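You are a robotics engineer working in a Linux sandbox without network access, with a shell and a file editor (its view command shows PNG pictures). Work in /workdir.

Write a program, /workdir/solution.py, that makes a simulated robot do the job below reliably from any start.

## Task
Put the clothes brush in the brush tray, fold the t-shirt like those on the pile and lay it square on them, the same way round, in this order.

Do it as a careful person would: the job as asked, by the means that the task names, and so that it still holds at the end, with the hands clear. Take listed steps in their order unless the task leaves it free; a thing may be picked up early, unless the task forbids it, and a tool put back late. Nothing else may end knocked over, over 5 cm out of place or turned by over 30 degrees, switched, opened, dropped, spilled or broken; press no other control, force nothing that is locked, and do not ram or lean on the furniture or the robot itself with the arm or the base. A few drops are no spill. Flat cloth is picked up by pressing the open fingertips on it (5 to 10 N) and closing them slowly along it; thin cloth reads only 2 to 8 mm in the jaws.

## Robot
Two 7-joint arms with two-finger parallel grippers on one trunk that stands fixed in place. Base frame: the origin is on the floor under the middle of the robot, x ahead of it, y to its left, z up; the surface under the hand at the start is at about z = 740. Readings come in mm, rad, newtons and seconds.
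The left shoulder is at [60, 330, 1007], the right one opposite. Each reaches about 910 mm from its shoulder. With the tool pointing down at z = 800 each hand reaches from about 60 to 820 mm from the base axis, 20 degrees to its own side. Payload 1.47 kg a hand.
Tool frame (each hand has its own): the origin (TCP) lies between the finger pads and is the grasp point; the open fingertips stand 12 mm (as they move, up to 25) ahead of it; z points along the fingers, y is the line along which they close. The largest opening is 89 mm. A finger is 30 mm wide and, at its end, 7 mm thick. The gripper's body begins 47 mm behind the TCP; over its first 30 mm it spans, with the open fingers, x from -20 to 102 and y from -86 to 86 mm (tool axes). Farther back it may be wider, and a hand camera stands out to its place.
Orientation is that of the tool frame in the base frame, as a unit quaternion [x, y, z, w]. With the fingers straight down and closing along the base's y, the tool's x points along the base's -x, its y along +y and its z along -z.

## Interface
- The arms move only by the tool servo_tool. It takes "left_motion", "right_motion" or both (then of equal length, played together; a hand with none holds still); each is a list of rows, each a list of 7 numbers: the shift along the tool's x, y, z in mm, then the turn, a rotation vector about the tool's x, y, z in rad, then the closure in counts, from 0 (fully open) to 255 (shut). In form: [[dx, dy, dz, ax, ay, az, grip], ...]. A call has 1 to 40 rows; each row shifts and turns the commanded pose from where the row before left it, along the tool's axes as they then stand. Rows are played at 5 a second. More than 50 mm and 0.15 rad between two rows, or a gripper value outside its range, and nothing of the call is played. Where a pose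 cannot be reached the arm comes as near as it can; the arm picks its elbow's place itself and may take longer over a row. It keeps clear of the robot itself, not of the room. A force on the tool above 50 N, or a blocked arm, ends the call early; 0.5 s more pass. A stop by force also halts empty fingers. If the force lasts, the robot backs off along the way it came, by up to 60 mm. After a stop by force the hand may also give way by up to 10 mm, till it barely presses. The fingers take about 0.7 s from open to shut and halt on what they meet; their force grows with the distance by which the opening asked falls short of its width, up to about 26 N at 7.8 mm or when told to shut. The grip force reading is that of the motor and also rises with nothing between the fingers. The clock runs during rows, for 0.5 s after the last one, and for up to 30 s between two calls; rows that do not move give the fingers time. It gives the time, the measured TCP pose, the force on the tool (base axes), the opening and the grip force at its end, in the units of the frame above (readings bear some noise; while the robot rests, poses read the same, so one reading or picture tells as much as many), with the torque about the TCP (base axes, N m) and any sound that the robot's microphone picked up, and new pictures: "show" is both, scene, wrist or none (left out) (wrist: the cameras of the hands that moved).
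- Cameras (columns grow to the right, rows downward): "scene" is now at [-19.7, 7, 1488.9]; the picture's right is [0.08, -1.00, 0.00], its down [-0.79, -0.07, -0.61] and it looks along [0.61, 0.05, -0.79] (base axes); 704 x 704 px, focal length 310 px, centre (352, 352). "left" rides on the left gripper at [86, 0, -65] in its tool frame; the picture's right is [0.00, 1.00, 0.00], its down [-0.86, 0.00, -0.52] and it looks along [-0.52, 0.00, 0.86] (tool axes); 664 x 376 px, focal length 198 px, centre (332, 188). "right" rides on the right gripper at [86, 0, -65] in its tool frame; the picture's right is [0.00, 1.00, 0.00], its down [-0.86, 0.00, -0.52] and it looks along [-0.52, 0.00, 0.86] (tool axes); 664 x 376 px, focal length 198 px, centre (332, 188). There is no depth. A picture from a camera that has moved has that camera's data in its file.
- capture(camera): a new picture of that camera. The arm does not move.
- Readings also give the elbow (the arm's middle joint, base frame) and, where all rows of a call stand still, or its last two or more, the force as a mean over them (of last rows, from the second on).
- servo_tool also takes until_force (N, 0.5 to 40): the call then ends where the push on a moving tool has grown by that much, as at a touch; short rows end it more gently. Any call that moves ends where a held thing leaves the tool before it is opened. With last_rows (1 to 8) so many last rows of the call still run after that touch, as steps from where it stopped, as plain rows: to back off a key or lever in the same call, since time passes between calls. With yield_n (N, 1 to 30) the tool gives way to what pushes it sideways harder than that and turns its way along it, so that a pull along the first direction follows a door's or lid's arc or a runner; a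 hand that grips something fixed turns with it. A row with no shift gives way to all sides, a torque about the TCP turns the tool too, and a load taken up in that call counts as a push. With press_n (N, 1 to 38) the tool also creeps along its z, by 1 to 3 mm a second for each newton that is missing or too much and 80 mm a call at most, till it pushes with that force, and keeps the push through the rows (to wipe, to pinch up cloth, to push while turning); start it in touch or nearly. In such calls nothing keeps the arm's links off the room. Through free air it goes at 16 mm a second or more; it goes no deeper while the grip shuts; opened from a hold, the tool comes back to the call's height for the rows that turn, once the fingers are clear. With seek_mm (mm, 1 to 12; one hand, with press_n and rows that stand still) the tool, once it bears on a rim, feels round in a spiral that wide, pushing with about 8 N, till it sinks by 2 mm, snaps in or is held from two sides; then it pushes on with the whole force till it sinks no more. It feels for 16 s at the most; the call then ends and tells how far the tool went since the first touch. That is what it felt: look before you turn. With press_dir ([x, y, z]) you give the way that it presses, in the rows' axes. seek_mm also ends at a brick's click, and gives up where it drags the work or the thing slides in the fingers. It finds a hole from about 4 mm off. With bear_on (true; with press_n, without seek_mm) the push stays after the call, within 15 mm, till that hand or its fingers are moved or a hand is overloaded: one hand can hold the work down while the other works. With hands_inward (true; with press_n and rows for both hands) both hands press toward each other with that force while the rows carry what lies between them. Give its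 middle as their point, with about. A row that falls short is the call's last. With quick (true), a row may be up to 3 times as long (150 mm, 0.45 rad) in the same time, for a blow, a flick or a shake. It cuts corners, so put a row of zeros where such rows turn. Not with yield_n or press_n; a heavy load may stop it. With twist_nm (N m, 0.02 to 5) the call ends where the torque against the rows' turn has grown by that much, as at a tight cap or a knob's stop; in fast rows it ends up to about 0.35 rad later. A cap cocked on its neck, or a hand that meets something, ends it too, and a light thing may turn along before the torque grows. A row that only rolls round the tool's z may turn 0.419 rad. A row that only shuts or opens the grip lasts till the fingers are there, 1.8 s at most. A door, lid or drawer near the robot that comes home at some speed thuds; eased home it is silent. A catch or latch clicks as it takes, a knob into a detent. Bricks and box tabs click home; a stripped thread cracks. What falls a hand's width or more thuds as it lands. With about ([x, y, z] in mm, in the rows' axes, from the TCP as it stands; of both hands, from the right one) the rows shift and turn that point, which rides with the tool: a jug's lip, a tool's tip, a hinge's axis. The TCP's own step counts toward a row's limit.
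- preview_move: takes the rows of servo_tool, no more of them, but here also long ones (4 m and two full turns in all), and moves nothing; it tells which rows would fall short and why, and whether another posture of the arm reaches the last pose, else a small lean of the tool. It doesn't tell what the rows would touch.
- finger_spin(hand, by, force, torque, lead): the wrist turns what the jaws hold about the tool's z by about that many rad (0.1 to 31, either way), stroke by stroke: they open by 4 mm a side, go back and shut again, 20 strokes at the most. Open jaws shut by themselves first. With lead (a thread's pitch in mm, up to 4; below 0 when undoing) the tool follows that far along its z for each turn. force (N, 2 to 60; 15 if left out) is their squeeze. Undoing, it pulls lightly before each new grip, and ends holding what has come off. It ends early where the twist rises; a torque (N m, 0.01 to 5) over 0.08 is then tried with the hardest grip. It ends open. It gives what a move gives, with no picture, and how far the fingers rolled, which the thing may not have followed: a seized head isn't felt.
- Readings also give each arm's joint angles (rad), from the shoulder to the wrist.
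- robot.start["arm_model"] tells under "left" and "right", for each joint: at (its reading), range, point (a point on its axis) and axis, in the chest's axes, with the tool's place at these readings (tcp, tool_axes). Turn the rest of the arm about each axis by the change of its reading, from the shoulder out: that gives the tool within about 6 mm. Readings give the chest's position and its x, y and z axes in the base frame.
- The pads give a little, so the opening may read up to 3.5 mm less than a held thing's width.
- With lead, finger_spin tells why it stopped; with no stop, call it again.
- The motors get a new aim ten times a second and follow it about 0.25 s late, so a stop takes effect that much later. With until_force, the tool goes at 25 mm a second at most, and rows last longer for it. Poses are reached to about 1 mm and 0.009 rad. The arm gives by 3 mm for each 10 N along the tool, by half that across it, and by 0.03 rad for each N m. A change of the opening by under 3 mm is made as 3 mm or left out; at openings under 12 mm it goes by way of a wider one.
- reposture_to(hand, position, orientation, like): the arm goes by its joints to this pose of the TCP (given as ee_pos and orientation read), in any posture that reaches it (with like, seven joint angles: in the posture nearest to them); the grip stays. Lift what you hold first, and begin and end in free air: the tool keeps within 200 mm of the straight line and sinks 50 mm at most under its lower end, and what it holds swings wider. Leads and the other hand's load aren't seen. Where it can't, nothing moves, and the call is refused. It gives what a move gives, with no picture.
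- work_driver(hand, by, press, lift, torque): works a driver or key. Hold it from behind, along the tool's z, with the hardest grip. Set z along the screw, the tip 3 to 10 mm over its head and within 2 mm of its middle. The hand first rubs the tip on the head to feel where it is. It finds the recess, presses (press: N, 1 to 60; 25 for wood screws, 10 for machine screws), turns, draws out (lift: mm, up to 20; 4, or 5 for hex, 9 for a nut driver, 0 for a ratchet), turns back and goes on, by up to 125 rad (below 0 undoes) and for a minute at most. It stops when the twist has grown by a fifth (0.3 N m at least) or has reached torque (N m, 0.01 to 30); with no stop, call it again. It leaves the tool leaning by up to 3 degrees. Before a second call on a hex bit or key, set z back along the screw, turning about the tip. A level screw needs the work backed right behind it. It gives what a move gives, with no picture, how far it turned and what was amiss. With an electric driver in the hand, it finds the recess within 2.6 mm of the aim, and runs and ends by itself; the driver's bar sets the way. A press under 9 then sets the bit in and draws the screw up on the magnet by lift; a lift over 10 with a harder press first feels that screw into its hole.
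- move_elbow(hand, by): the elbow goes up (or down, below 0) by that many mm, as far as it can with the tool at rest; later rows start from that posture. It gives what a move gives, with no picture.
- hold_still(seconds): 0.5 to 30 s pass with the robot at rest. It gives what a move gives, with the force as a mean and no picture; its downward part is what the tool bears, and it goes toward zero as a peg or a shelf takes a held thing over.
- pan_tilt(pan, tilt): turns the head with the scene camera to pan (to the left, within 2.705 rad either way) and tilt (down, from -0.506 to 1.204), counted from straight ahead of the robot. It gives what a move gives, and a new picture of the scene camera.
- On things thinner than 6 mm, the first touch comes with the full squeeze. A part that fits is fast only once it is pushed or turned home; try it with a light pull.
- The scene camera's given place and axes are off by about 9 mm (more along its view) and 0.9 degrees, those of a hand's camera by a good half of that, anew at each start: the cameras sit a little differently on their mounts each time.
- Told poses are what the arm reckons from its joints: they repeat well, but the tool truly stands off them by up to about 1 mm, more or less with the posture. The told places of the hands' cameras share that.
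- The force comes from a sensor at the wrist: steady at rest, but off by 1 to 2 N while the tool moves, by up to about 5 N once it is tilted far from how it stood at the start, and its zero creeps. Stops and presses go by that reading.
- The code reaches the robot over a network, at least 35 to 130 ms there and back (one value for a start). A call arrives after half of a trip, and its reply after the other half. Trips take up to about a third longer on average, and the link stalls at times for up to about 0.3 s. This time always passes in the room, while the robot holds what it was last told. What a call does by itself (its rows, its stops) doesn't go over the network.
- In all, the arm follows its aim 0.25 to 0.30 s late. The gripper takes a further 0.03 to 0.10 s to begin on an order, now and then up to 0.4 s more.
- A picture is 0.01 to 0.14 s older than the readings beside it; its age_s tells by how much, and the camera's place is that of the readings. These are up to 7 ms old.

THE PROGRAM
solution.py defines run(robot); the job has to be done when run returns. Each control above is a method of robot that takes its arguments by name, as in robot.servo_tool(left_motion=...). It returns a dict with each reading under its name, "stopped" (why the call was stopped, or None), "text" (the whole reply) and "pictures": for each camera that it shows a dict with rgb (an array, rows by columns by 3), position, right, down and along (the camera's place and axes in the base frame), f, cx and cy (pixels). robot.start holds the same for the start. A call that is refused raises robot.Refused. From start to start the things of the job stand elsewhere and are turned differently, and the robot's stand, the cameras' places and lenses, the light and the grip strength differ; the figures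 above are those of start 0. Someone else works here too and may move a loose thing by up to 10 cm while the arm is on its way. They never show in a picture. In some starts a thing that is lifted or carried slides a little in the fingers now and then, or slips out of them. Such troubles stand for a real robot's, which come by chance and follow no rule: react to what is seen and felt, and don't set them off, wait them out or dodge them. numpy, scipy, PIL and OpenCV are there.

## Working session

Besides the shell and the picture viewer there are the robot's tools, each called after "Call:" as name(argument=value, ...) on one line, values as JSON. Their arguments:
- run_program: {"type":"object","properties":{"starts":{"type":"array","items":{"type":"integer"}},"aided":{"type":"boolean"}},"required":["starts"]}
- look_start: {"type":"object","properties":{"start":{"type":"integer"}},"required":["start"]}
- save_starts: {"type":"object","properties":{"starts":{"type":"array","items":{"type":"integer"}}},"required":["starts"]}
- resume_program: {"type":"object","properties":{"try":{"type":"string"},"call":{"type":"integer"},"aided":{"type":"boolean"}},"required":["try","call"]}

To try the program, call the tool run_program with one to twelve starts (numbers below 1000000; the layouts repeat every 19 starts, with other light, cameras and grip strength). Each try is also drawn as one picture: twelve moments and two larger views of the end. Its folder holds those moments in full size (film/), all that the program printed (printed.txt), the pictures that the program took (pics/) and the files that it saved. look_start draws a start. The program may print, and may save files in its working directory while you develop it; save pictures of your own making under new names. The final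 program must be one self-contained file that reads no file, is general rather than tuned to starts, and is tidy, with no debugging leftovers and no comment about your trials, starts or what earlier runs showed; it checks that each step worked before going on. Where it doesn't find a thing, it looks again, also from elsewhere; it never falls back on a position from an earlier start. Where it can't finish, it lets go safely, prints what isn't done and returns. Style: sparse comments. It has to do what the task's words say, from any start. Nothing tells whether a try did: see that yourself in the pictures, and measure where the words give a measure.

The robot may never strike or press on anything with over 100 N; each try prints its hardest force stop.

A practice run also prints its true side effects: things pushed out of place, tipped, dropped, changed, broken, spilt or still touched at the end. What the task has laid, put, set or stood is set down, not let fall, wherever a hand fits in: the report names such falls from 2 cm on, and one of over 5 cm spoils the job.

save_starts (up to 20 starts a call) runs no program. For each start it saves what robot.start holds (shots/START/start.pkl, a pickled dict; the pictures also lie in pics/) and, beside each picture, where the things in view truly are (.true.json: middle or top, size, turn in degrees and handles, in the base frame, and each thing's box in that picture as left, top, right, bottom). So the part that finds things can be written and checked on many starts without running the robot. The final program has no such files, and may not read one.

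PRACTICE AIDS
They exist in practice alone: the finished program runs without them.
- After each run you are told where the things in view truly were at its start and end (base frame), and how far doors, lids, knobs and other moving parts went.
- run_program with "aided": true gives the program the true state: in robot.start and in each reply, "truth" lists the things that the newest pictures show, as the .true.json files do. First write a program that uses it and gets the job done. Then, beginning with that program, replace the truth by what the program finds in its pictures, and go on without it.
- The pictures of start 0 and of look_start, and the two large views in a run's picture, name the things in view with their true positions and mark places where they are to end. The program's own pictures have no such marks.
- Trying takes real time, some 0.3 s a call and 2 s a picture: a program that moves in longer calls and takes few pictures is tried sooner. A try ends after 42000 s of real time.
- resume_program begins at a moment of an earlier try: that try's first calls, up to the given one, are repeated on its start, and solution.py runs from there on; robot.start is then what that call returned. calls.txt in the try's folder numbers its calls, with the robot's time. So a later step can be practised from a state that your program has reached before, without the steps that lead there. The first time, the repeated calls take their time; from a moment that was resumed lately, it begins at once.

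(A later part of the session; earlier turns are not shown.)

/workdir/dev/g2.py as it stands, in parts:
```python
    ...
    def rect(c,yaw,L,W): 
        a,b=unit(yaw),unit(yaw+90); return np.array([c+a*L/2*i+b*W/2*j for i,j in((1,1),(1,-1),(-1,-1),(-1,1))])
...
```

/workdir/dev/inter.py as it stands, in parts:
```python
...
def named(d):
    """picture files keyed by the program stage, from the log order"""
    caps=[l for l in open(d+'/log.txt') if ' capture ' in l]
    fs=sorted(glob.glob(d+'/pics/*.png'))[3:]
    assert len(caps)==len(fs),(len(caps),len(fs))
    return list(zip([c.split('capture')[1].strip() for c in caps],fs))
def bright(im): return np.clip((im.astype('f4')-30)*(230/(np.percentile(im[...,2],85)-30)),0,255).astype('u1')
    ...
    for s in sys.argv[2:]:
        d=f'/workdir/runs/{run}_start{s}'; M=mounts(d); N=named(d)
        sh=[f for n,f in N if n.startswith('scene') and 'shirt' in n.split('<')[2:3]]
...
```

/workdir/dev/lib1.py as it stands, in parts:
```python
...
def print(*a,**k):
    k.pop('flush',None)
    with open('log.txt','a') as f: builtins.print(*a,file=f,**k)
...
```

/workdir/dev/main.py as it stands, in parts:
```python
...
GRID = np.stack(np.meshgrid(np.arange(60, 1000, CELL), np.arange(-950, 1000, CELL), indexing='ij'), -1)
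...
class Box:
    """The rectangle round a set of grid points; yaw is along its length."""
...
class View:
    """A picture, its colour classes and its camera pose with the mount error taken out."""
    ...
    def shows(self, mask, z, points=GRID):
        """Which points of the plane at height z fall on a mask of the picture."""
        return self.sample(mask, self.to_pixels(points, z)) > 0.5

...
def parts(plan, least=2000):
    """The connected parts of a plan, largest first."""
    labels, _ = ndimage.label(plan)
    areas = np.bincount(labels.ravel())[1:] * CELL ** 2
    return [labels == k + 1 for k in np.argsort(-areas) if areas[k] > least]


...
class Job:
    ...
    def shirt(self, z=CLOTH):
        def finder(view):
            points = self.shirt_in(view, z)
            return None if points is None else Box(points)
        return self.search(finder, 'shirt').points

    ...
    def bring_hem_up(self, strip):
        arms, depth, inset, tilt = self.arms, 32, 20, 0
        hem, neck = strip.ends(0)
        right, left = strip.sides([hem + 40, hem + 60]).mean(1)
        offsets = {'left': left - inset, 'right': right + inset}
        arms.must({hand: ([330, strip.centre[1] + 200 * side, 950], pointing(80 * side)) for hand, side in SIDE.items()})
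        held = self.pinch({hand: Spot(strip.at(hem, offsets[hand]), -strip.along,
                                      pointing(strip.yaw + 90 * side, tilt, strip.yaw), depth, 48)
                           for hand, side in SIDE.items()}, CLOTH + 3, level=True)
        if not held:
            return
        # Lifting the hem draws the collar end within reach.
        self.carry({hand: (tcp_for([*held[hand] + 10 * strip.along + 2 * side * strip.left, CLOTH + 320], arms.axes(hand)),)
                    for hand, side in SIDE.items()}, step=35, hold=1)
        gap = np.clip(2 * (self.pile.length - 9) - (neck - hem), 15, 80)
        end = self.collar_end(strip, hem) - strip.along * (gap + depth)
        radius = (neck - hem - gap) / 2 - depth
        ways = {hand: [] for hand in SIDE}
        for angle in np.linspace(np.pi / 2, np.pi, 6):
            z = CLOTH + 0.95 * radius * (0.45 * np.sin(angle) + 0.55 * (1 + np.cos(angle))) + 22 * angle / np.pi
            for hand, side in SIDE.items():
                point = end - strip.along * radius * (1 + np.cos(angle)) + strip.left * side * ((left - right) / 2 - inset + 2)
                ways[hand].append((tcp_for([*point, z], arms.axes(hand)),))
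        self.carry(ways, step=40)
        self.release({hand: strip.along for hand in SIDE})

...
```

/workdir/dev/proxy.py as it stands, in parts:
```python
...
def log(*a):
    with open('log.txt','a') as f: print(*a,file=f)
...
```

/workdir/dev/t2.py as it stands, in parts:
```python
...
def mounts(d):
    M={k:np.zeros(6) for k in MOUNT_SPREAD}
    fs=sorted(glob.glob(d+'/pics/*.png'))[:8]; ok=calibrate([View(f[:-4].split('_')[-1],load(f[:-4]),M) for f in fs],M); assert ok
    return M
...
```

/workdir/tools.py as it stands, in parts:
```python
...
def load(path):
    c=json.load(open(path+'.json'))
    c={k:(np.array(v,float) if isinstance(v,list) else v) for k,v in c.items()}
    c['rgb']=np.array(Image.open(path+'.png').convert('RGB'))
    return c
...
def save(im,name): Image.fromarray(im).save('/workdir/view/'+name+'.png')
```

View /workdir/view/m.png

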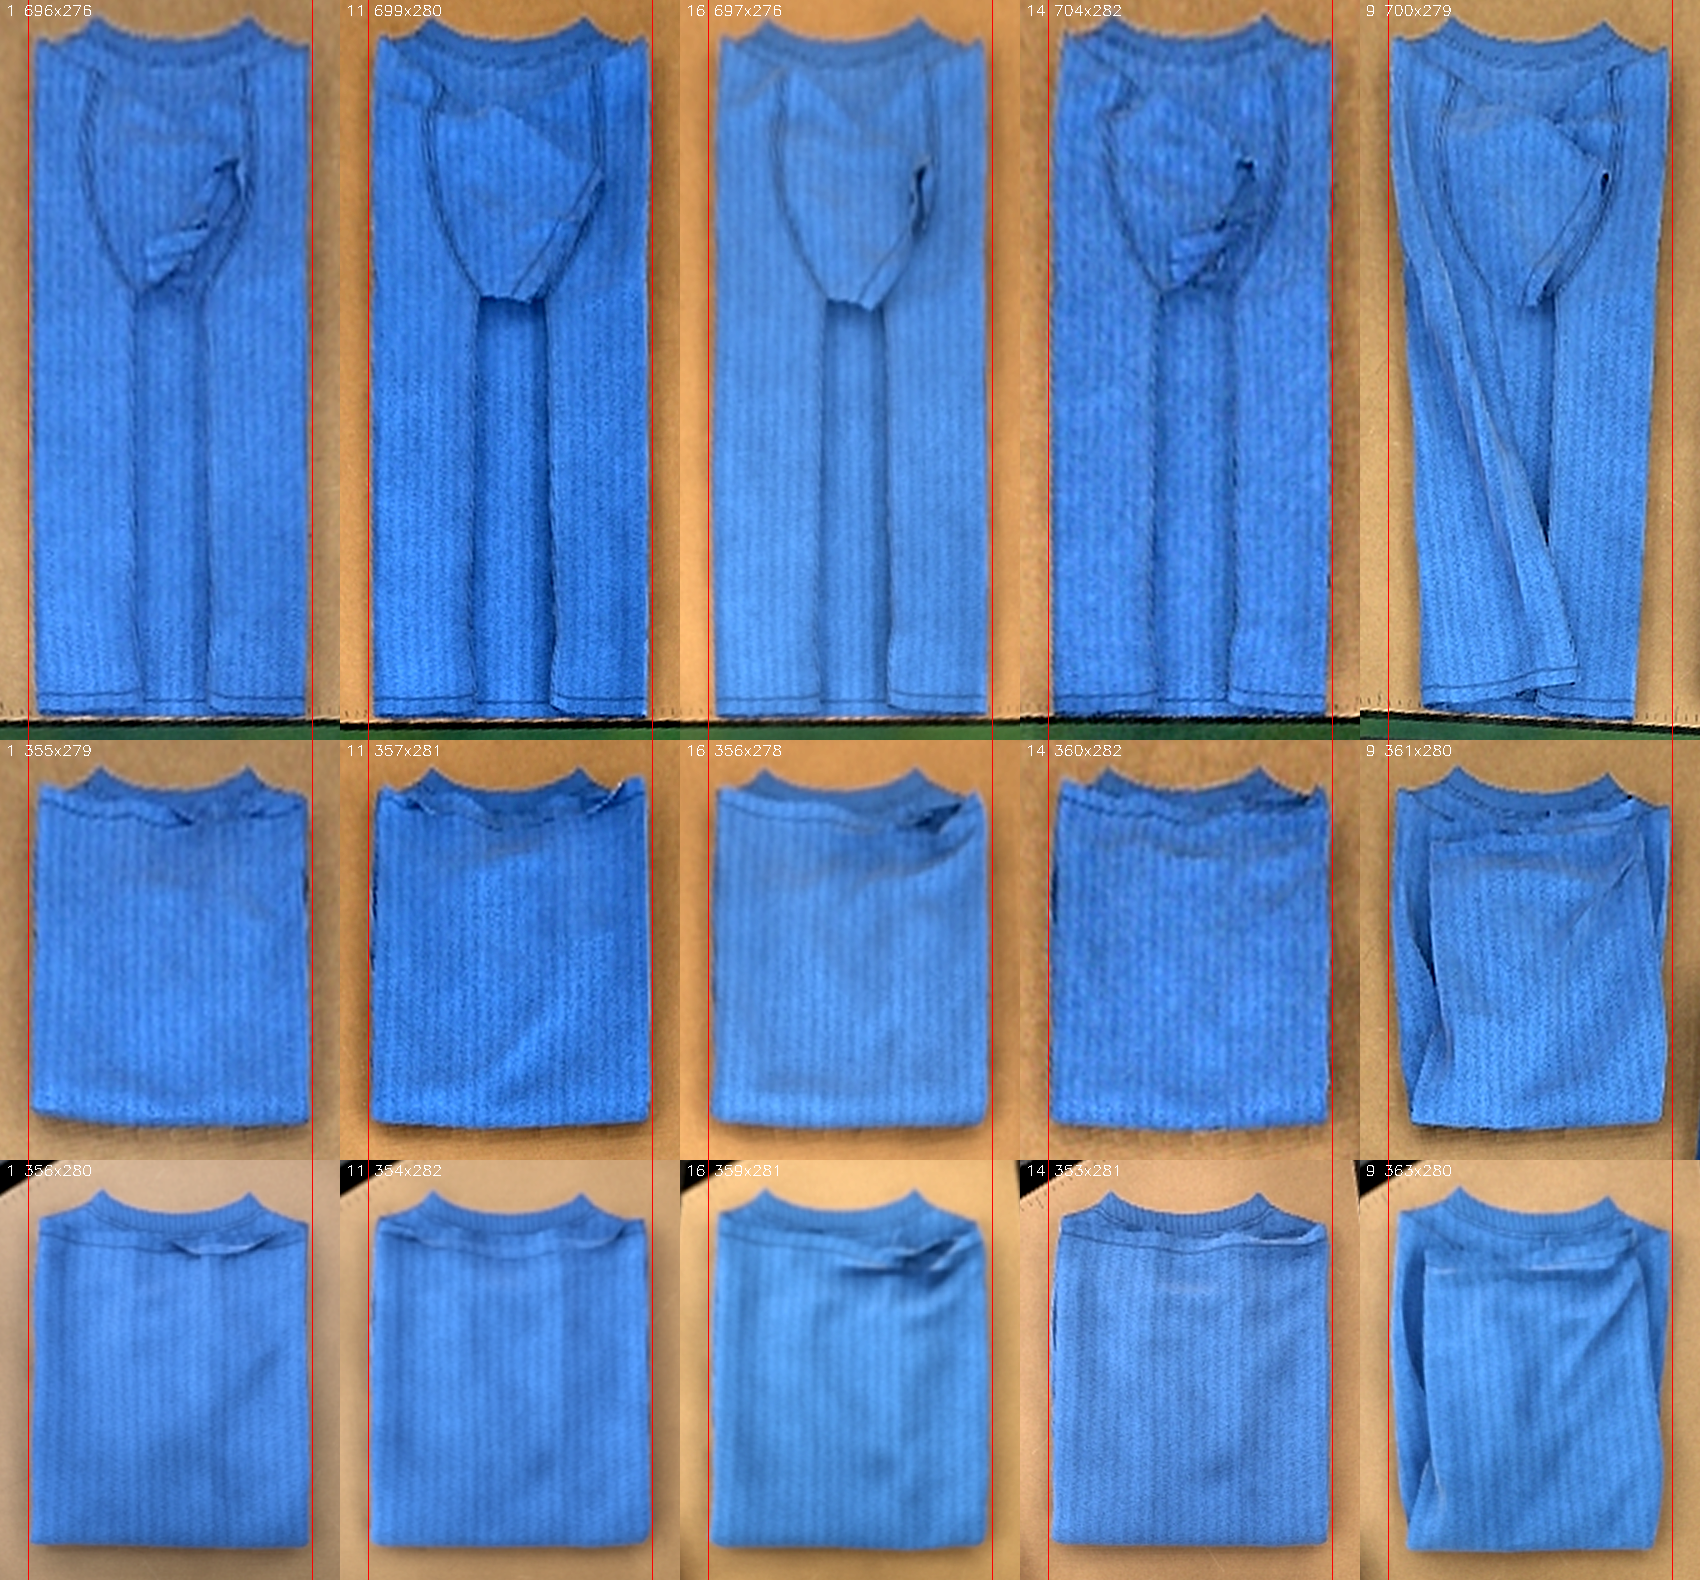

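```bash
cd /workdir; grep -n "fold_side" runs/013_start9/log.txt | head -40; awk '/^#8[3-9] /,/^#99 /' runs/013_start9/log.txt | cut -c1-330; echo; awk '/^#8[3-9] /,/^#99 /' runs/013_start16/log.txt | cut -c1-330
```

```text
142:#60 [649s clk 112.0] reposture_to  home<fold_side<fold_sides 
144:#61 [655s clk 114.2] reposture_to  home<fold_side<fold_sides 
146:#62 [660s clk 116.2] servo_tool  fold_side<fold_sides<fold_shirt 
149:#63 [667s clk 118.6] servo_tool  pinch<fold_side<fold_sides 
151:#64 [675s clk 121.4] servo_tool  pinch<fold_side<fold_sides 
153:#65 [676s clk None] capture right view<pinch<fold_side
154:#66 [678s clk None] capture left view<pinch<fold_side
155:#67 [714s clk 123.2] servo_tool  pinch<fold_side<fold_sides 
158:#68 [991s clk 125.6] servo_tool  pinch<fold_side<fold_sides 
161:#69 [1321s clk 127.8] servo_tool  fold_side<fold_sides<fold_shirt 
164:#70 [1776s clk 131.6] servo_tool  fold_side<fold_sides<fold_shirt 
167:#71 [1984s clk 134.2] servo_tool  release<fold_side<fold_sides 
170:#72 [2009s clk 135.4] servo_tool  release<fold_side<fold_sides 
173:#73 [2015s clk 138.0] servo_tool  fold_side<fold_sides<fold_shirt 
183:#76 [2029s clk 143.7] reposture_to  home<fold_side<fold_sides 
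185:#77 [2033s clk 145.8] reposture_to  home<fold_side<fold_sides 
187:#78 [2037s clk 148.0] servo_tool  fold_side<fold_sides<fold_shirt 
190:#79 [2041s clk 150.2] servo_tool  pinch<fold_side<fold_sides 
192:#80 [2049s clk 153.6] servo_tool  pinch<fold_side<fold_sides 
194:#81 [2051s clk None] capture left view<pinch<fold_side
195:#82 [2052s clk None] capture right view<pinch<fold_side
196:#83 [2097s clk 156.0] servo_tool  pinch<fold_side<fold_sides 
199:#84 [2201s clk 158.4] servo_tool  pinch<fold_side<fold_sides 
202:#85 [2463s clk 163.4] servo_tool  fold_side<fold_sides<fold_shirt 
205:#86 [2565s clk 165.4] servo_tool  release<fold_side<fold_sides 
208:#87 [2616s clk 166.4] servo_tool  release<fold_side<fold_sides 
211:#88 [2699s clk 168.4] servo_tool  fold_side<fold_sides<fold_shirt 
#83 [2097s clk 156.0] servo_tool  pinch<fold_side<fold_sides 
    left p=[690.1, 373.3, 767.1] F=[-0.1, 0.3, 1.8] w=52.4 q=[0.03, 0.69, -0.09, 1.73, -0.08, 0.54, 0.57] el=[287.0, 328.0, 1200.0] 
    right p=[228.6, 270.9, 765.6] F=[-0.5, 0.3, 1.0] w=60.0 q=[0.88, 0.88, 0.5, 1.45, -0.26, 0.96, 1.38] el=[203.0, -118.0, 1158.0]
#84 [2201s clk 158.4] servo_tool  pinch<fold_side<fold_sides 
    left p=[702.8, 354.2, 769.2] F=[-0.5, 1.3, 5.5] w=3.6 q=[0.06, 0.72, -0.09, 1.67, -0.09, 0.57, 0.6] el=[292.0, 320.0, 1193.0] 
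    right p=[230.1, 245.4, 768.6] F=[-0.3, -0.4, 6.0] w=4.1 q=[0.83, 0.8, 0.51, 1.58, -0.25, 0.91, 1.36] el=[205.0, -134.0, 1178.0]
#85 [2463s clk 163.4] servo_tool  fold_side<fold_sides<fold_shirt 
    left p=[710.1, -1.7, 781.5] F=[0.3, 0.4, 0.3] w=3.6 q=[0.36, 1.0, 0.18, 1.15, -0.19, 0.8, 0.06] el=[313.0, 225.0, 1123.0] 
    right p=[227.8, 86.5, 776.9] F=[0.1, 0.7, 1.5] w=4.1 q=[0.66, 0.31, 0.51, 2.31, -0.27, 0.57, 1.37] el=[150.0, -228.0, 1272.0]
#86 [2565s clk 165.4] servo_tool  release<fold_side<fold_sides 
    left p=[683.2, -52.5, 781.0] F=[0.6, 0.1, -0.1] w=44.9 q=[0.45, 1.0, 0.17, 1.13, -0.2, 0.81, 0.15] el=[304.0, 203.0, 1121.0] 
    right p=[229.5, 28.5, 776.0] F=[0.1, 0.4, 0.1] w=45.2 q=[0.56, 0.17, 0.54, 2.51, -0.17, 0.5, 1.24] el=[124.0, -258.0, 1289.0]
#87 [2616s clk 166.4] servo_tool  release<fold_side<fold_sides 
    left p=[683.0, -51.7, 851.1] F=[0.8, 0.2, -0.7] w=44.9 q=[0.44, 0.9, 0.18, 1.1, -0.19, 0.94, 0.14] el=[293.0, 209.0, 1148.0] 
    right p=[228.0, 28.2, 845.8] F=[0.1, 0.3, -0.3] w=45.2 q=[0.54, -0.06, 0.59, 2.48, 0.06, 0.71, 1.07] el=[68.0, -291.0, 1302.0]
#88 [2699s clk 168.4] servo_tool  fold_side<fold_sides<fold_shirt 
    left p=[623.6, -12.0, 911.7] F=[0.5, 0.1, -0.2] w=44.9 q=[0.38, 0.55, 0.21, 1.52, -0.16, 0.87, 0.14] el=[238.0, 247.0, 1230.0] 
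    right p=[259.5, -221.7, 874.9] F=[0.1, -0.1, 0.0] w=45.2 q=[0.38, -0.82, 0.12, 2.97, 0.11, 0.99, 0.39] el=[-107.0, -391.0, 1246.0]
#89 [2710s clk 171.9] servo_tool  park<search<shirt 
    left p=[331.9, 520.6, 1002.1] F=[-0.1, -0.2, -0.1] w=88.7 q=[-0.25, -0.52, -0.3, 2.4, -0.16, 1.25, 0.06] el=[-42.0, 320.0, 1286.0] 
    right p=[330.0, -519.9, 1000.8] F=[0.1, 0.1, 0.0] w=88.7 q=[-0.15, -0.55, -0.38, 2.41, -0.21, 1.25, 0.11] el=[-52.0, -333.0, 1283.0]
#90 [2711s clk None] capture scene view<search<shirt
    TRUTH {'name': 'blue t-shirt', 'centre': [559.0, 20.0, 748.0], 'corners': [[193.0, -106.0, 742.0], [858.0, -103.0, 744.0], [853.0, 168.0, 752.0], [193.0, 105.0, 753.0]], 'top_z': 778.0, 'own_corners': [[200.0, -7.0, 759.0], [224.0, -52.0, 755.0], [740.0, -39.0, 755.0], [741.0, 79.0, 763.0]], 'lies_open': 0.48, 'neck': [866.0
    TRUTH {'name': 'folded blue t-shirt', 'centre': [391.0, -322.0, 769.0], 'size': [286.0, 372.0, 20.0], 'yaw': -89.0, 'tilt': 0, 'foot_top_z': [760.0, 779.0]}
    TRUTH {'name': 'folded blue t-shirt', 'centre': [397.0, -318.0, 749.0], 'size': [286.0, 372.0, 20.0], 'yaw': -91.0, 'tilt': 0, 'foot_top_z': [736.0, 762.0]}
#91 [2714s clk 172.9] servo_tool  park<search<shirt 
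    left p=[329.8, 519.1, 999.7] F=[0.1, 0.1, -0.1] w=88.7 q=[-0.25, -0.53, -0.3, 2.41, -0.16, 1.24, 0.06] el=[-44.0, 319.0, 1286.0] 
    right p=[330.0, -519.5, 999.9] F=[0.1, 0.0, 0.1] w=88.7 q=[-0.15, -0.55, -0.38, 2.41, -0.21, 1.25, 0.11] el=[-53.0, -333.0, 1283.0]
#92 [2716s clk None] capture scene view<search<shirt
    TRUTH {'name': 'blue t-shirt', 'centre': [559.0, 20.0, 748.0], 'corners': [[193.0, -106.0, 742.0], [858.0, -103.0, 744.0], [853.0, 168.0, 752.0], [193.0, 105.0, 753.0]], 'top_z': 778.0, 'own_corners': [[200.0, -7.0, 759.0], [224.0, -52.0, 755.0], [740.0, -39.0, 755.0], [741.0, 79.0, 763.0]], 'lies_open': 0.48, 'neck': [866.0
    TRUTH {'name': 'folded blue t-shirt', 'centre': [391.0, -322.0, 769.0], 'size': [286.0, 372.0, 20.0], 'yaw': -89.0, 'tilt': 0, 'foot_top_z': [760.0, 779.0]}
    TRUTH {'name': 'folded blue t-shirt', 'centre': [397.0, -318.0, 749.0], 'size': [286.0, 372.0, 20.0], 'yaw': -91.0, 'tilt': 0, 'foot_top_z': [736.0, 762.0]}
#93 [2721s clk 175.2] servo_tool  bring_hem_up<fold_hem<fold_shirt 
    left p=[331.4, 214.5, 949.7] F=[0.5, 0.1, -0.2] w=88.7 q=[-0.15, -0.69, 0.48, 2.62, 0.33, 1.17, 1.5] el=[-84.0, 283.0, 1263.0] 
    right p=[329.7, -184.5, 949.9] F=[0.3, -0.3, 0.1] w=88.7 q=[-0.03, -0.62, 0.46, 2.59, 0.29, 1.14, 1.63] el=[-71.0, -303.0, 1273.0]
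#94 [2727s clk 177.2] servo_tool  pinch<bring_hem_up<fold_hem 
    left p=[192.1, 75.1, 812.7] F=[0.2, 0.3, -0.1] w=47.9 q=[0.14, -0.68, 1.17, 2.84, 0.82, 0.77, 2.18] el=[-112.0, 305.0, 1249.0]
#95 [2732s clk 179.1] servo_tool  pinch<bring_hem_up<fold_hem 
    right p=[200.2, -76.1, 812.4] F=[-0.1, 0.0, 0.2] w=47.9 q=[0.23, -0.55, 1.03, 2.86, 0.67, 0.66, 2.16] el=[-76.0, -315.0, 1271.0]
#96 [2733s clk None] capture left view<pinch<bring_hem_up
#97 [2735s clk None] capture right view<pinch<bring_hem_up
#98 [2770s clk 181.1] servo_tool  pinch<bring_hem_up<fold_hem 
    left p=[195.6, 73.1, 768.1] F=[0.3, 0.0, 0.1] w=47.9 q=[-0.01, -0.37, 1.34, 2.88, 0.72, 0.44, 2.27] el=[-35.0, 278.0, 1284.0] 
    right p=[203.6, -76.8, 767.8] F=[-0.5, 0.1, 0.5] w=47.9 q=[0.02, -0.3, 1.24, 2.89, 0.6, 0.39, 2.21] el=[-12.0, -282.0, 1292.0]
#99 [2940s clk 183.5] servo_tool  pinch<bring_hem_up<fold_hem 

#83 [1795s clk 157.5] servo_tool  pinch<fold_side<fold_sides 
    left p=[688.1, 369.7, 767.6] F=[0.3, -0.1, 2.2] w=51.6 q=[0.05, 0.68, -0.1, 1.74, -0.1, 0.55, 0.64] el=[286.0, 324.0, 1201.0] 
    right p=[230.5, 269.7, 765.1] F=[-0.2, 0.2, 2.6] w=58.8 q=[0.87, 0.88, 0.5, 1.45, -0.26, 0.96, 1.38] el=[204.0, -118.0, 1158.0]
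#84 [1986s clk 160.0] servo_tool  pinch<fold_side<fold_sides 
    left p=[701.4, 351.1, 769.5] F=[-0.2, 1.1, 5.9] w=3.6 q=[0.08, 0.72, -0.1, 1.67, -0.1, 0.58, 0.67] el=[292.0, 317.0, 1193.0] 
    right p=[231.6, 244.1, 768.4] F=[0.4, -0.4, 6.7] w=4.0 q=[0.82, 0.79, 0.51, 1.6, -0.25, 0.89, 1.37] el=[205.0, -136.0, 1181.0]
#85 [2218s clk 164.8] servo_tool  fold_side<fold_sides<fold_shirt 
    left p=[703.1, -12.0, 781.8] F=[0.7, 0.7, 0.8] w=3.6 q=[0.35, 1.0, 0.22, 1.15, -0.2, 0.81, -0.02] el=[313.0, 226.0, 1124.0] 
    right p=[227.7, 89.6, 777.8] F=[0.5, -0.1, 1.0] w=4.0 q=[0.66, 0.32, 0.51, 2.3, -0.27, 0.58, 1.38] el=[150.0, -227.0, 1271.0]
#86 [2329s clk 167.5] servo_tool  release<fold_side<fold_sides 
    left p=[671.2, -60.8, 779.9] F=[1.0, 0.7, 0.3] w=44.8 q=[0.44, 0.98, 0.2, 1.18, -0.21, 0.8, 0.08] el=[302.0, 205.0, 1126.0] 
    right p=[227.6, 32.3, 777.6] F=[0.8, -0.3, -0.1] w=44.8 q=[0.57, 0.17, 0.55, 2.5, -0.16, 0.51, 1.25] el=[124.0, -257.0, 1288.0]
#87 [2378s clk 169.3] servo_tool  release<fold_side<fold_sides 
    left p=[671.0, -60.2, 850.5] F=[0.8, 0.5, 0.2] w=44.8 q=[0.44, 0.88, 0.22, 1.14, -0.19, 0.93, 0.07] el=[290.0, 211.0, 1153.0] 
    right p=[228.5, 32.4, 847.8] F=[0.6, -0.5, 0.0] w=44.8 q=[0.54, -0.05, 0.59, 2.46, 0.05, 0.72, 1.09] el=[71.0, -289.0, 1302.0]
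#88 [2384s clk 171.3] servo_tool  fold_side<fold_sides<fold_shirt 
    left p=[610.2, -20.8, 910.3] F=[0.7, 0.5, 0.1] w=44.8 q=[0.36, 0.53, 0.25, 1.56, -0.15, 0.86, 0.07] el=[235.0, 249.0, 1234.0] 
    right p=[257.7, -218.1, 878.0] F=[0.4, -0.1, -0.1] w=44.8 q=[0.39, -0.82, 0.13, 2.96, 0.12, 1.01, 0.42] el=[-107.0, -392.0, 1245.0]
#89 [2396s clk 175.5] servo_tool  park<search<shirt 
    left p=[329.7, 517.6, 1001.7] F=[0.3, -0.1, 0.1] w=88.8 q=[-0.28, -0.53, -0.28, 2.41, -0.15, 1.24, 0.06] el=[-44.0, 315.0, 1285.0] 
    right p=[330.3, -518.9, 1001.3] F=[0.4, -0.1, 0.0] w=88.8 q=[-0.14, -0.55, -0.39, 2.41, -0.22, 1.25, 0.11] el=[-53.0, -334.0, 1282.0]
#90 [2397s clk None] capture scene view<search<shirt
    TRUTH {'name': 'blue t-shirt', 'centre': [558.0, 26.0, 747.0], 'corners': [[192.0, -108.0, 743.0], [858.0, -106.0, 745.0], [861.0, 153.0, 752.0], [191.0, 163.0, 748.0]], 'top_z': 779.0, 'own_corners': [[200.0, -8.0, 760.0], [195.0, 58.0, 759.0], [726.0, -46.0, 768.0], [746.0, 91.0, 758.0]], 'lies_open': 0.53, 'neck': [868.0,
    TRUTH {'name': 'folded blue t-shirt', 'centre': [391.0, -322.0, 769.0], 'size': [286.0, 372.0, 20.0], 'yaw': -89.0, 'tilt': 0, 'foot_top_z': [760.0, 779.0]}
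    TRUTH {'name': 'folded blue t-shirt', 'centre': [397.0, -318.0, 749.0], 'size': [286.0, 372.0, 20.0], 'yaw': -91.0, 'tilt': 0, 'foot_top_z': [736.0, 762.0]}
#91 [2402s clk 177.3] servo_tool  park<search<shirt 
    left p=[329.2, 520.8, 999.7] F=[0.3, -0.2, 0.2] w=88.8 q=[-0.28, -0.52, -0.28, 2.42, -0.15, 1.24, 0.05] el=[-43.0, 316.0, 1286.0] 
    right p=[329.7, -520.3, 1000.6] F=[0.4, -0.3, 0.2] w=88.8 q=[-0.14, -0.55, -0.39, 2.41, -0.22, 1.25, 0.11] el=[-53.0, -334.0, 1282.0]
#92 [2404s clk None] capture scene view<search<shirt
    TRUTH {'name': 'blue t-shirt', 'centre': [558.0, 26.0, 747.0], 'corners': [[192.0, -108.0, 743.0], [858.0, -106.0, 745.0], [861.0, 153.0, 752.0], [191.0, 163.0, 748.0]], 'top_z': 779.0, 'own_corners': [[200.0, -8.0, 760.0], [195.0, 58.0, 759.0], [726.0, -46.0, 768.0], [746.0, 91.0, 758.0]], 'lies_open': 0.53, 'neck': [868.0,
    TRUTH {'name': 'folded blue t-shirt', 'centre': [391.0, -322.0, 769.0], 'size': [286.0, 372.0, 20.0], 'yaw': -89.0, 'tilt': 0, 'foot_top_z': [760.0, 779.0]}
    TRUTH {'name': 'folded blue t-shirt', 'centre': [397.0, -318.0, 749.0], 'size': [286.0, 372.0, 20.0], 'yaw': -91.0, 'tilt': 0, 'foot_top_z': [736.0, 762.0]}
#93 [2410s clk 179.8] servo_tool  bring_hem_up<fold_hem<fold_shirt 
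    left p=[329.1, 226.6, 949.8] F=[0.1, -0.2, 0.2] w=88.8 q=[-0.18, -0.7, 0.48, 2.63, 0.32, 1.18, 1.46] el=[-88.0, 279.0, 1260.0] 
    right p=[331.1, -172.1, 950.7] F=[0.6, -0.7, 0.4] w=88.8 q=[-0.01, -0.59, 0.48, 2.56, 0.29, 1.14, 1.67] el=[-64.0, -304.0, 1276.0]
#94 [2415s clk 182.0] servo_tool  pinch<bring_hem_up<fold_hem 
    left p=[196.8, 118.5, 813.8] F=[0.6, 0.1, 0.1] w=48.0 q=[0.39, -0.68, 0.85, 3.0, 0.68, 0.71, 2.15] el=[-100.0, 353.0, 1257.0]
#95 [2420s clk 183.8] servo_tool  pinch<bring_hem_up<fold_hem 
    right p=[195.6, -61.3, 813.7] F=[0.3, -0.7, -0.2] w=48.4 q=[0.2, -0.52, 1.08, 2.82, 0.65, 0.66, 2.26] el=[-71.0, -309.0, 1273.0]
#96 [2421s clk None] capture left view<pinch<bring_hem_up
#97 [2423s clk None] capture right view<pinch<bring_hem_up
#98 [2446s clk 186.2] servo_tool  pinch<bring_hem_up<fold_hem 
    left p=[200.2, 119.0, 767.4] F=[0.7, 0.2, 0.5] w=48.4 q=[0.43, -0.33, 0.78, 3.03, 0.45, 0.35, 2.33] el=[-10.0, 321.0, 1296.0] 
    right p=[198.7, -61.8, 767.0] F=[0.6, -0.6, 0.6] w=48.4 q=[-0.06, -0.28, 1.34, 2.85, 0.55, 0.39, 2.34] el=[-8.0, -275.0, 1292.0]
#99 [2597s clk 188.6] servo_tool  pinch<bring_hem_up<fold_hem 
```

View /workdir/runs/013_start7/film.png

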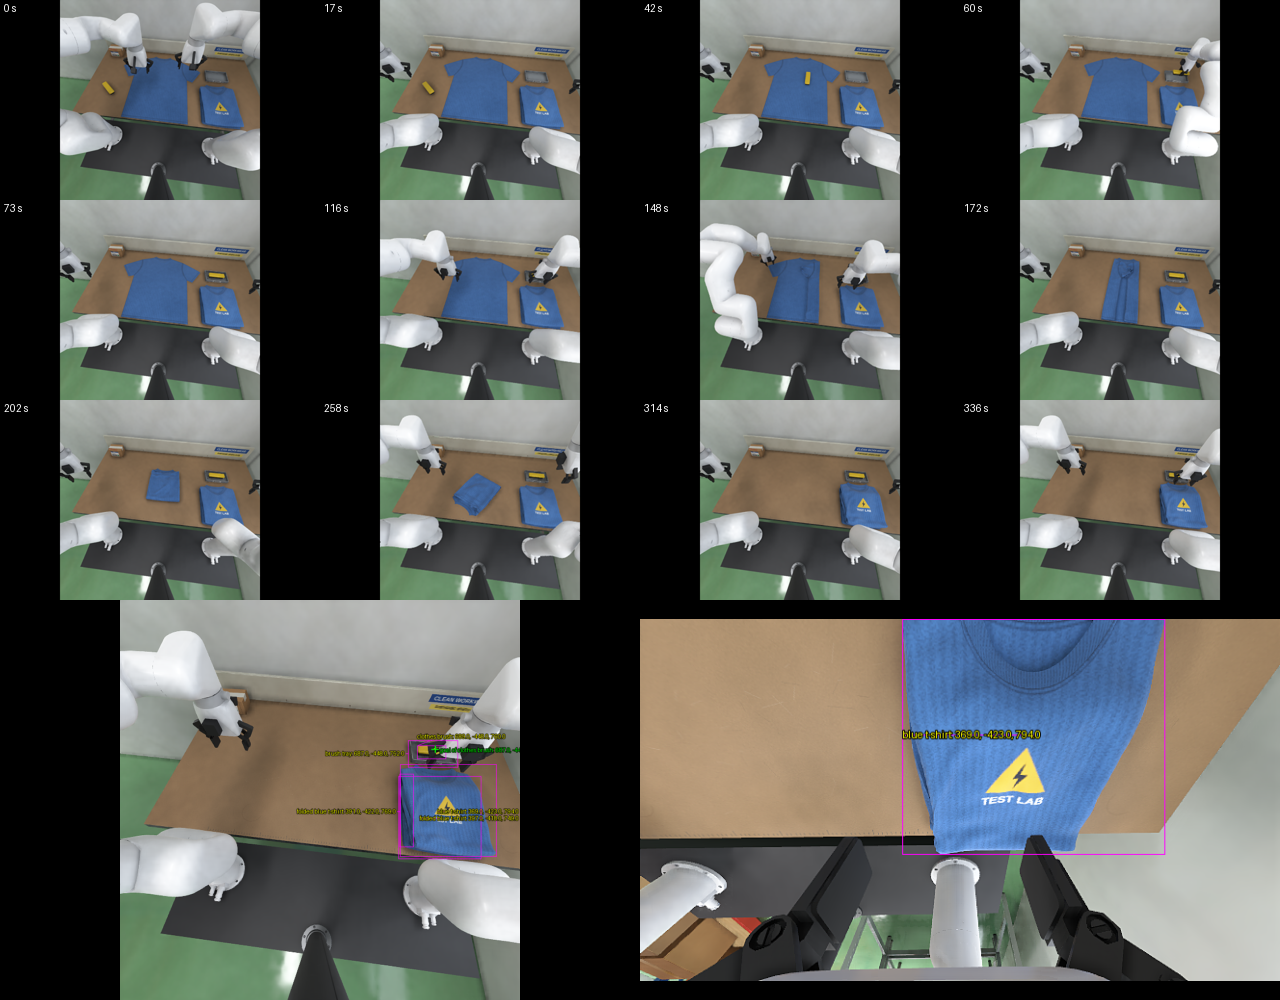

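```bash
cd /workdir; for s in 1 2 3 6 11 16 0 4 7 14 9 13; do echo -n "$s "; grep "TRUTH {'name': 'blue t-shirt'" runs/013_start$s/log.txt | tail -1 | cut -c35-330; done; ls runs/013_start7/film
```

```text
1  'centre': [367.0, -371.0, 795.0], 'corners': [[520.0, -518.0, 779.0], [552.0, -237.0, 787.0], [212.0, -235.0, 793.0], [204.0, -501.0, 802.0]], 'top_z': 824.0, 'own_corners': [[493.0, -309.0, 789.0], [494.0, -449.0, 789.0], [445.0, -355.0, 784.0], [465.0, -379.0, 794.0]], 'lies_open': 0.3, 'neck
2  'centre': [368.0, -328.0, 793.0], 'corners': [[214.0, -469.0, 802.0], [541.0, -451.0, 785.0], [535.0, -178.0, 781.0], [204.0, -209.0, 800.0]], 'top_z': 827.0, 'own_corners': [[489.0, -229.0, 790.0], [504.0, -401.0, 788.0], [439.0, -327.0, 792.0], [467.0, -324.0, 786.0]], 'lies_open': 0.3, 'neck
3  'centre': [371.0, -277.0, 792.0], 'corners': [[544.0, -417.0, 768.0], [558.0, -147.0, 788.0], [218.0, -140.0, 794.0], [206.0, -409.0, 810.0]], 'top_z': 817.0, 'own_corners': [[506.0, -181.0, 783.0], [496.0, -370.0, 787.0], [451.0, -260.0, 785.0], [472.0, -293.0, 797.0]], 'lies_open': 0.31, 'nec
6  'centre': [367.0, -381.0, 793.0], 'corners': [[575.0, -490.0, 773.0], [562.0, -259.0, 788.0], [219.0, -244.0, 792.0], [203.0, -511.0, 805.0]], 'top_z': 818.0, 'own_corners': [[494.0, -313.0, 788.0], [488.0, -460.0, 784.0], [428.0, -332.0, 786.0], [474.0, -420.0, 804.0]], 'lies_open': 0.3, 'neck
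11  'centre': [376.0, -425.0, 792.0], 'corners': [[212.0, -553.0, 803.0], [541.0, -575.0, 792.0], [544.0, -273.0, 785.0], [220.0, -291.0, 792.0]], 'top_z': 819.0, 'own_corners': [[506.0, -334.0, 789.0], [484.0, -526.0, 790.0], [475.0, -434.0, 785.0], [475.0, -437.0, 804.0]], 'lies_open': 0.31, 'nec
16  'centre': [369.0, -330.0, 793.0], 'corners': [[548.0, -468.0, 771.0], [561.0, -207.0, 792.0], [213.0, -194.0, 802.0], [205.0, -458.0, 800.0]], 'top_z': 826.0, 'own_corners': [[495.0, -201.0, 785.0], [498.0, -416.0, 781.0], [444.0, -317.0, 785.0], [468.0, -360.0, 793.0]], 'lies_open': 0.32, 'nec
0  'centre': [371.0, -425.0, 794.0], 'corners': [[542.0, -564.0, 782.0], [549.0, -286.0, 787.0], [219.0, -289.0, 793.0], [209.0, -558.0, 799.0]], 'top_z': 822.0, 'own_corners': [[496.0, -350.0, 784.0], [494.0, -504.0, 790.0], [446.0, -413.0, 784.0], [481.0, -416.0, 790.0]], 'lies_open': 0.29, 'nec
4  'centre': [362.0, -429.0, 793.0], 'corners': [[544.0, -579.0, 784.0], [557.0, -306.0, 787.0], [209.0, -287.0, 801.0], [199.0, -552.0, 809.0]], 'top_z': 820.0, 'own_corners': [[478.0, -316.0, 784.0], [478.0, -532.0, 783.0], [447.0, -412.0, 785.0], [459.0, -454.0, 796.0]], 'lies_open': 0.31, 'nec
7  'centre': [369.0, -423.0, 794.0], 'corners': [[208.0, -558.0, 798.0], [550.0, -564.0, 785.0], [544.0, -280.0, 787.0], [211.0, -292.0, 793.0]], 'top_z': 820.0, 'own_corners': [[489.0, -349.0, 789.0], [494.0, -517.0, 787.0], [441.0, -401.0, 796.0], [470.0, -445.0, 801.0]], 'lies_open': 0.3, 'neck
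14  'centre': [377.0, -269.0, 792.0], 'corners': [[529.0, -427.0, 780.0], [558.0, -132.0, 781.0], [218.0, -138.0, 801.0], [213.0, -398.0, 800.0]], 'top_z': 826.0, 'own_corners': [[509.0, -149.0, 784.0], [505.0, -367.0, 787.0], [458.0, -256.0, 785.0], [487.0, -292.0, 792.0]], 'lies_open': 0.3, 'neck
9  'centre': [370.0, -328.0, 796.0], 'corners': [[541.0, -480.0, 776.0], [547.0, -192.0, 792.0], [209.0, -206.0, 803.0], [206.0, -443.0, 798.0]], 'top_z': 828.0, 'own_corners': [[494.0, -227.0, 781.0], [457.0, -394.0, 786.0], [468.0, -295.0, 780.0], [473.0, -365.0, 791.0]], 'lies_open': 0.29, 'nec
13  'centre': [371.0, -422.0, 793.0], 'corners': [[551.0, -564.0, 781.0], [558.0, -291.0, 797.0], [218.0, -291.0, 795.0], [207.0, -554.0, 800.0]], 'top_z': 817.0, 'own_corners': [[504.0, -321.0, 784.0], [481.0, -513.0, 791.0], [467.0, -421.0, 794.0], [484.0, -408.0, 799.0]], 'lies_open': 0.31, 'nec
00_0s.png
01_17s.png
02_42s.png
03_60s.png
04_73s.png
05_116s.png
06_148s.png
07_172s.png
08_202s.png
09_258s.png
10_314s.png
11_336s.png
```

```bash
cd /workdir/dev; cat > tz.py <<'EOF'
import sys,re,glob,ast
import numpy as np
for d in sorted(glob.glob(f'/workdir/runs/{sys.argv[1]}_start*')):
    out=[]; last=None
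    for m in re.finditer(r"TRUTH (\{'name': 'blue t-shirt.*)",open(d+'/log.txt').read()):
        t=ast.literal_eval(m.group(1)); k=(t['lies_open'],round(t['neck'][0]/30))
        if t['lies_open']<0.9 and k!=last: out.append(f"{t['lies_open']:.2f}: {t['top_z']:.0f}/{t['centre'][2]:.0f} cuffs z {t['own_corners'][2][2]:.0f},{t['own_corners'][3][2]:.0f}")
        last=k
    print(d.split('start')[1].rjust(3),' | '.join(out))
EOF
python tz.py 013; python tz.py 012; python inter.py 013 2 3 6 0 4; cp ../view/m.png ../view/m2.png; python inter.py 013 7 13
```

```text
  0 0.80: 761/744 cuffs z 741,755 | 0.54: 765/746 cuffs z 756,753 | 0.28: 775/751 cuffs z 751,750 | 0.28: 776/750 cuffs z 751,747 | 0.29: 822/794 cuffs z 784,790
  1 0.80: 775/744 cuffs z 741,766 | 0.53: 781/747 cuffs z 758,757 | 0.28: 776/751 cuffs z 755,756 | 0.28: 774/751 cuffs z 755,753 | 0.30: 824/795 cuffs z 784,794
 11 0.81: 771/744 cuffs z 741,762 | 0.54: 770/746 cuffs z 755,758 | 0.28: 775/751 cuffs z 750,752 | 0.28: 775/750 cuffs z 749,749 | 0.31: 819/792 cuffs z 785,804
 13 0.80: 777/744 cuffs z 741,766 | 0.54: 777/747 cuffs z 761,760 | 0.28: 779/752 cuffs z 755,758 | 0.28: 775/751 cuffs z 755,754 | 0.31: 817/793 cuffs z 794,799
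 14 0.80: 770/744 cuffs z 741,759 | 0.54: 783/747 cuffs z 764,757 | 0.28: 775/751 cuffs z 753,753 | 0.28: 776/751 cuffs z 753,750 | 0.30: 826/792 cuffs z 785,792
 16 0.79: 769/744 cuffs z 741,761 | 0.53: 779/747 cuffs z 768,758 | 0.28: 784/752 cuffs z 753,754 | 0.28: 782/751 cuffs z 753,750 | 0.32: 826/793 cuffs z 785,793
  2 0.79: 772/744 cuffs z 741,765 | 0.53: 766/746 cuffs z 758,756 | 0.27: 776/751 cuffs z 754,756 | 0.28: 775/751 cuffs z 753,753 | 0.30: 827/793 cuffs z 792,786
  3 0.80: 771/744 cuffs z 741,768 | 0.54: 783/747 cuffs z 758,760 | 0.28: 778/751 cuffs z 750,755 | 0.29: 776/750 cuffs z 749,752 | 0.31: 817/792 cuffs z 785,797
  4 0.80: 768/744 cuffs z 741,756 | 0.53: 782/747 cuffs z 768,751 | 0.28: 784/752 cuffs z 759,748 | 0.28: 779/751 cuffs z 760,747 | 0.31: 820/793 cuffs z 785,796
  6 0.80: 761/744 cuffs z 741,756 | 0.52: 779/747 cuffs z 770,752 | 0.28: 782/752 cuffs z 760,750 | 0.28: 775/751 cuffs z 760,746 | 0.30: 818/793 cuffs z 786,804
  7 0.80: 770/744 cuffs z 741,761 | 0.53: 777/747 cuffs z 770,756 | 0.27: 776/752 cuffs z 759,754 | 0.28: 776/751 cuffs z 759,752 | 0.30: 820/794 cuffs z 796,801
  9 0.79: 772/744 cuffs z 741,771 | 0.48: 778/748 cuffs z 755,763 | 0.27: 788/753 cuffs z 749,754 | 0.28: 786/752 cuffs z 749,752 | 0.29: 828/796 cuffs z 780,791
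  0 0.79: 768/744 cuffs z 741,759 | 0.52: 771/746 cuffs z 754,753 | 0.28: 781/752 cuffs z 751,750 | 0.28: 781/751 cuffs z 751,746
  1 0.79: 761/744 cuffs z 741,745 | 0.53: 811/748 cuffs z 757,745 | 0.29: 801/754 cuffs z 757,745 | 0.29: 804/754 cuffs z 764,745
 10 0.79: 767/744 cuffs z 741,760 | 0.53: 780/746 cuffs z 759,753 | 0.28: 781/751 cuffs z 749,752 | 0.28: 779/750 cuffs z 749,748
 14 0.80: 764/744 cuffs z 741,755 | 0.53: 782/746 cuffs z 751,749 | 0.28: 783/751 cuffs z 749,746 | 0.28: 782/750 cuffs z 749,746
 16 0.79: 777/744 cuffs z 741,749 | 0.54: 778/747 cuffs z 753,747 | 0.28: 778/751 cuffs z 750,745 | 0.28: 775/750 cuffs z 749,745
  2 
  3 0.81: 775/744 cuffs z 741,753
  4 0.79: 767/744 cuffs z 741,757 | 0.53: 775/746 cuffs z 756,752 | 0.28: 780/751 cuffs z 753,750 | 0.28: 777/751 cuffs z 752,747
  5 0.80: 768/744 cuffs z 741,767 | 0.53: 778/747 cuffs z 749,753 | 0.28: 784/752 cuffs z 749,748 | 0.28: 777/751 cuffs z 749,747
  6 0.83: 781/745 cuffs z 741,763
  7 0.80: 762/744 cuffs z 741,757 | 0.53: 763/746 cuffs z 755,753 | 0.28: 776/751 cuffs z 750,751 | 0.28: 775/750 cuffs z 749,748
  8 0.79: 765/744 cuffs z 741,754 | 0.55: 770/746 cuffs z 754,750 | 0.28: 776/750 cuffs z 750,748 | 0.29: 774/750 cuffs z 750,745
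```

View /workdir/view/m2.png

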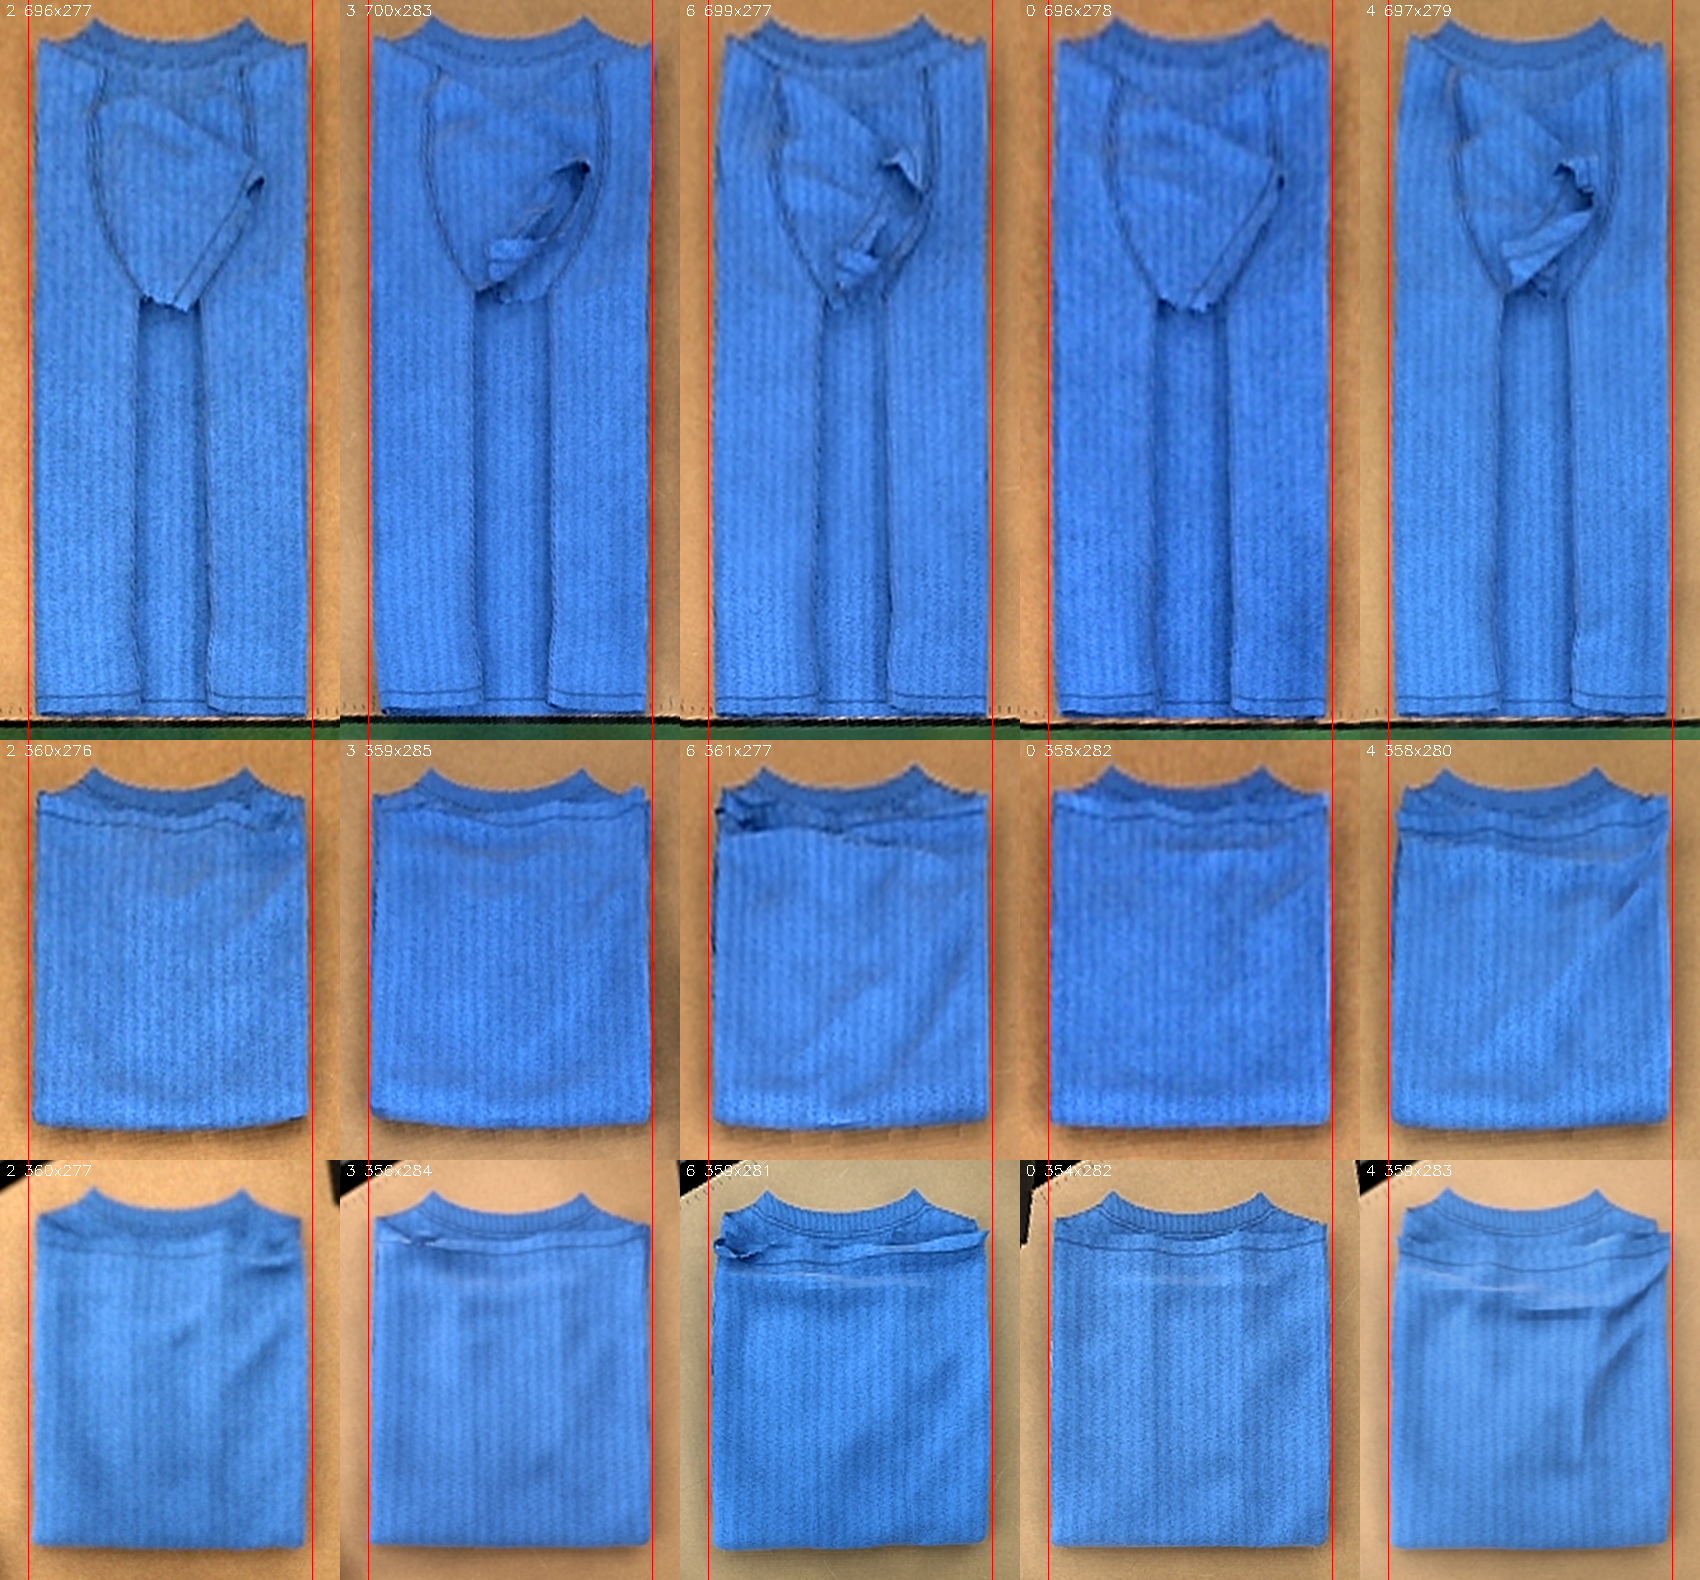

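```bash
cd /workdir/dev; cat > cuffv.py <<'EOF'
from inter import *
run=sys.argv[1]; tiles=[]
for s in sys.argv[2:]:
    d=f'/workdir/runs/{run}_start{s}'; M=mounts(d); N=named(d)
    f=[f for n,f in N if 'collar_end' in n][0]
    c=load(f[:-4]); v=View('left',c,M)
    pts=GRID[parts(v.shows(v.blue,750)&(GRID[...,1]>-135)&(GRID[...,0]>480),10000)[0]]; b=Box(pts,0)
    im=bright(rect(v,c['rgb'],np.array([570,b.centre[1]]),0,755,320,320,0.8))
    cv2.putText(im,s,(5,15),0,.5,(255,255,255),1); tiles.append(im)
n=4
while len(tiles)%n: tiles.append(tiles[0]*0)
save(np.vstack([np.hstack(tiles[i:i+n]) for i in range(0,len(tiles),n)]),'m')
EOF
python cuffv.py 013 1 2 3 6 11 16 0 4 7 14 9 13
```

```text
(no output)
```

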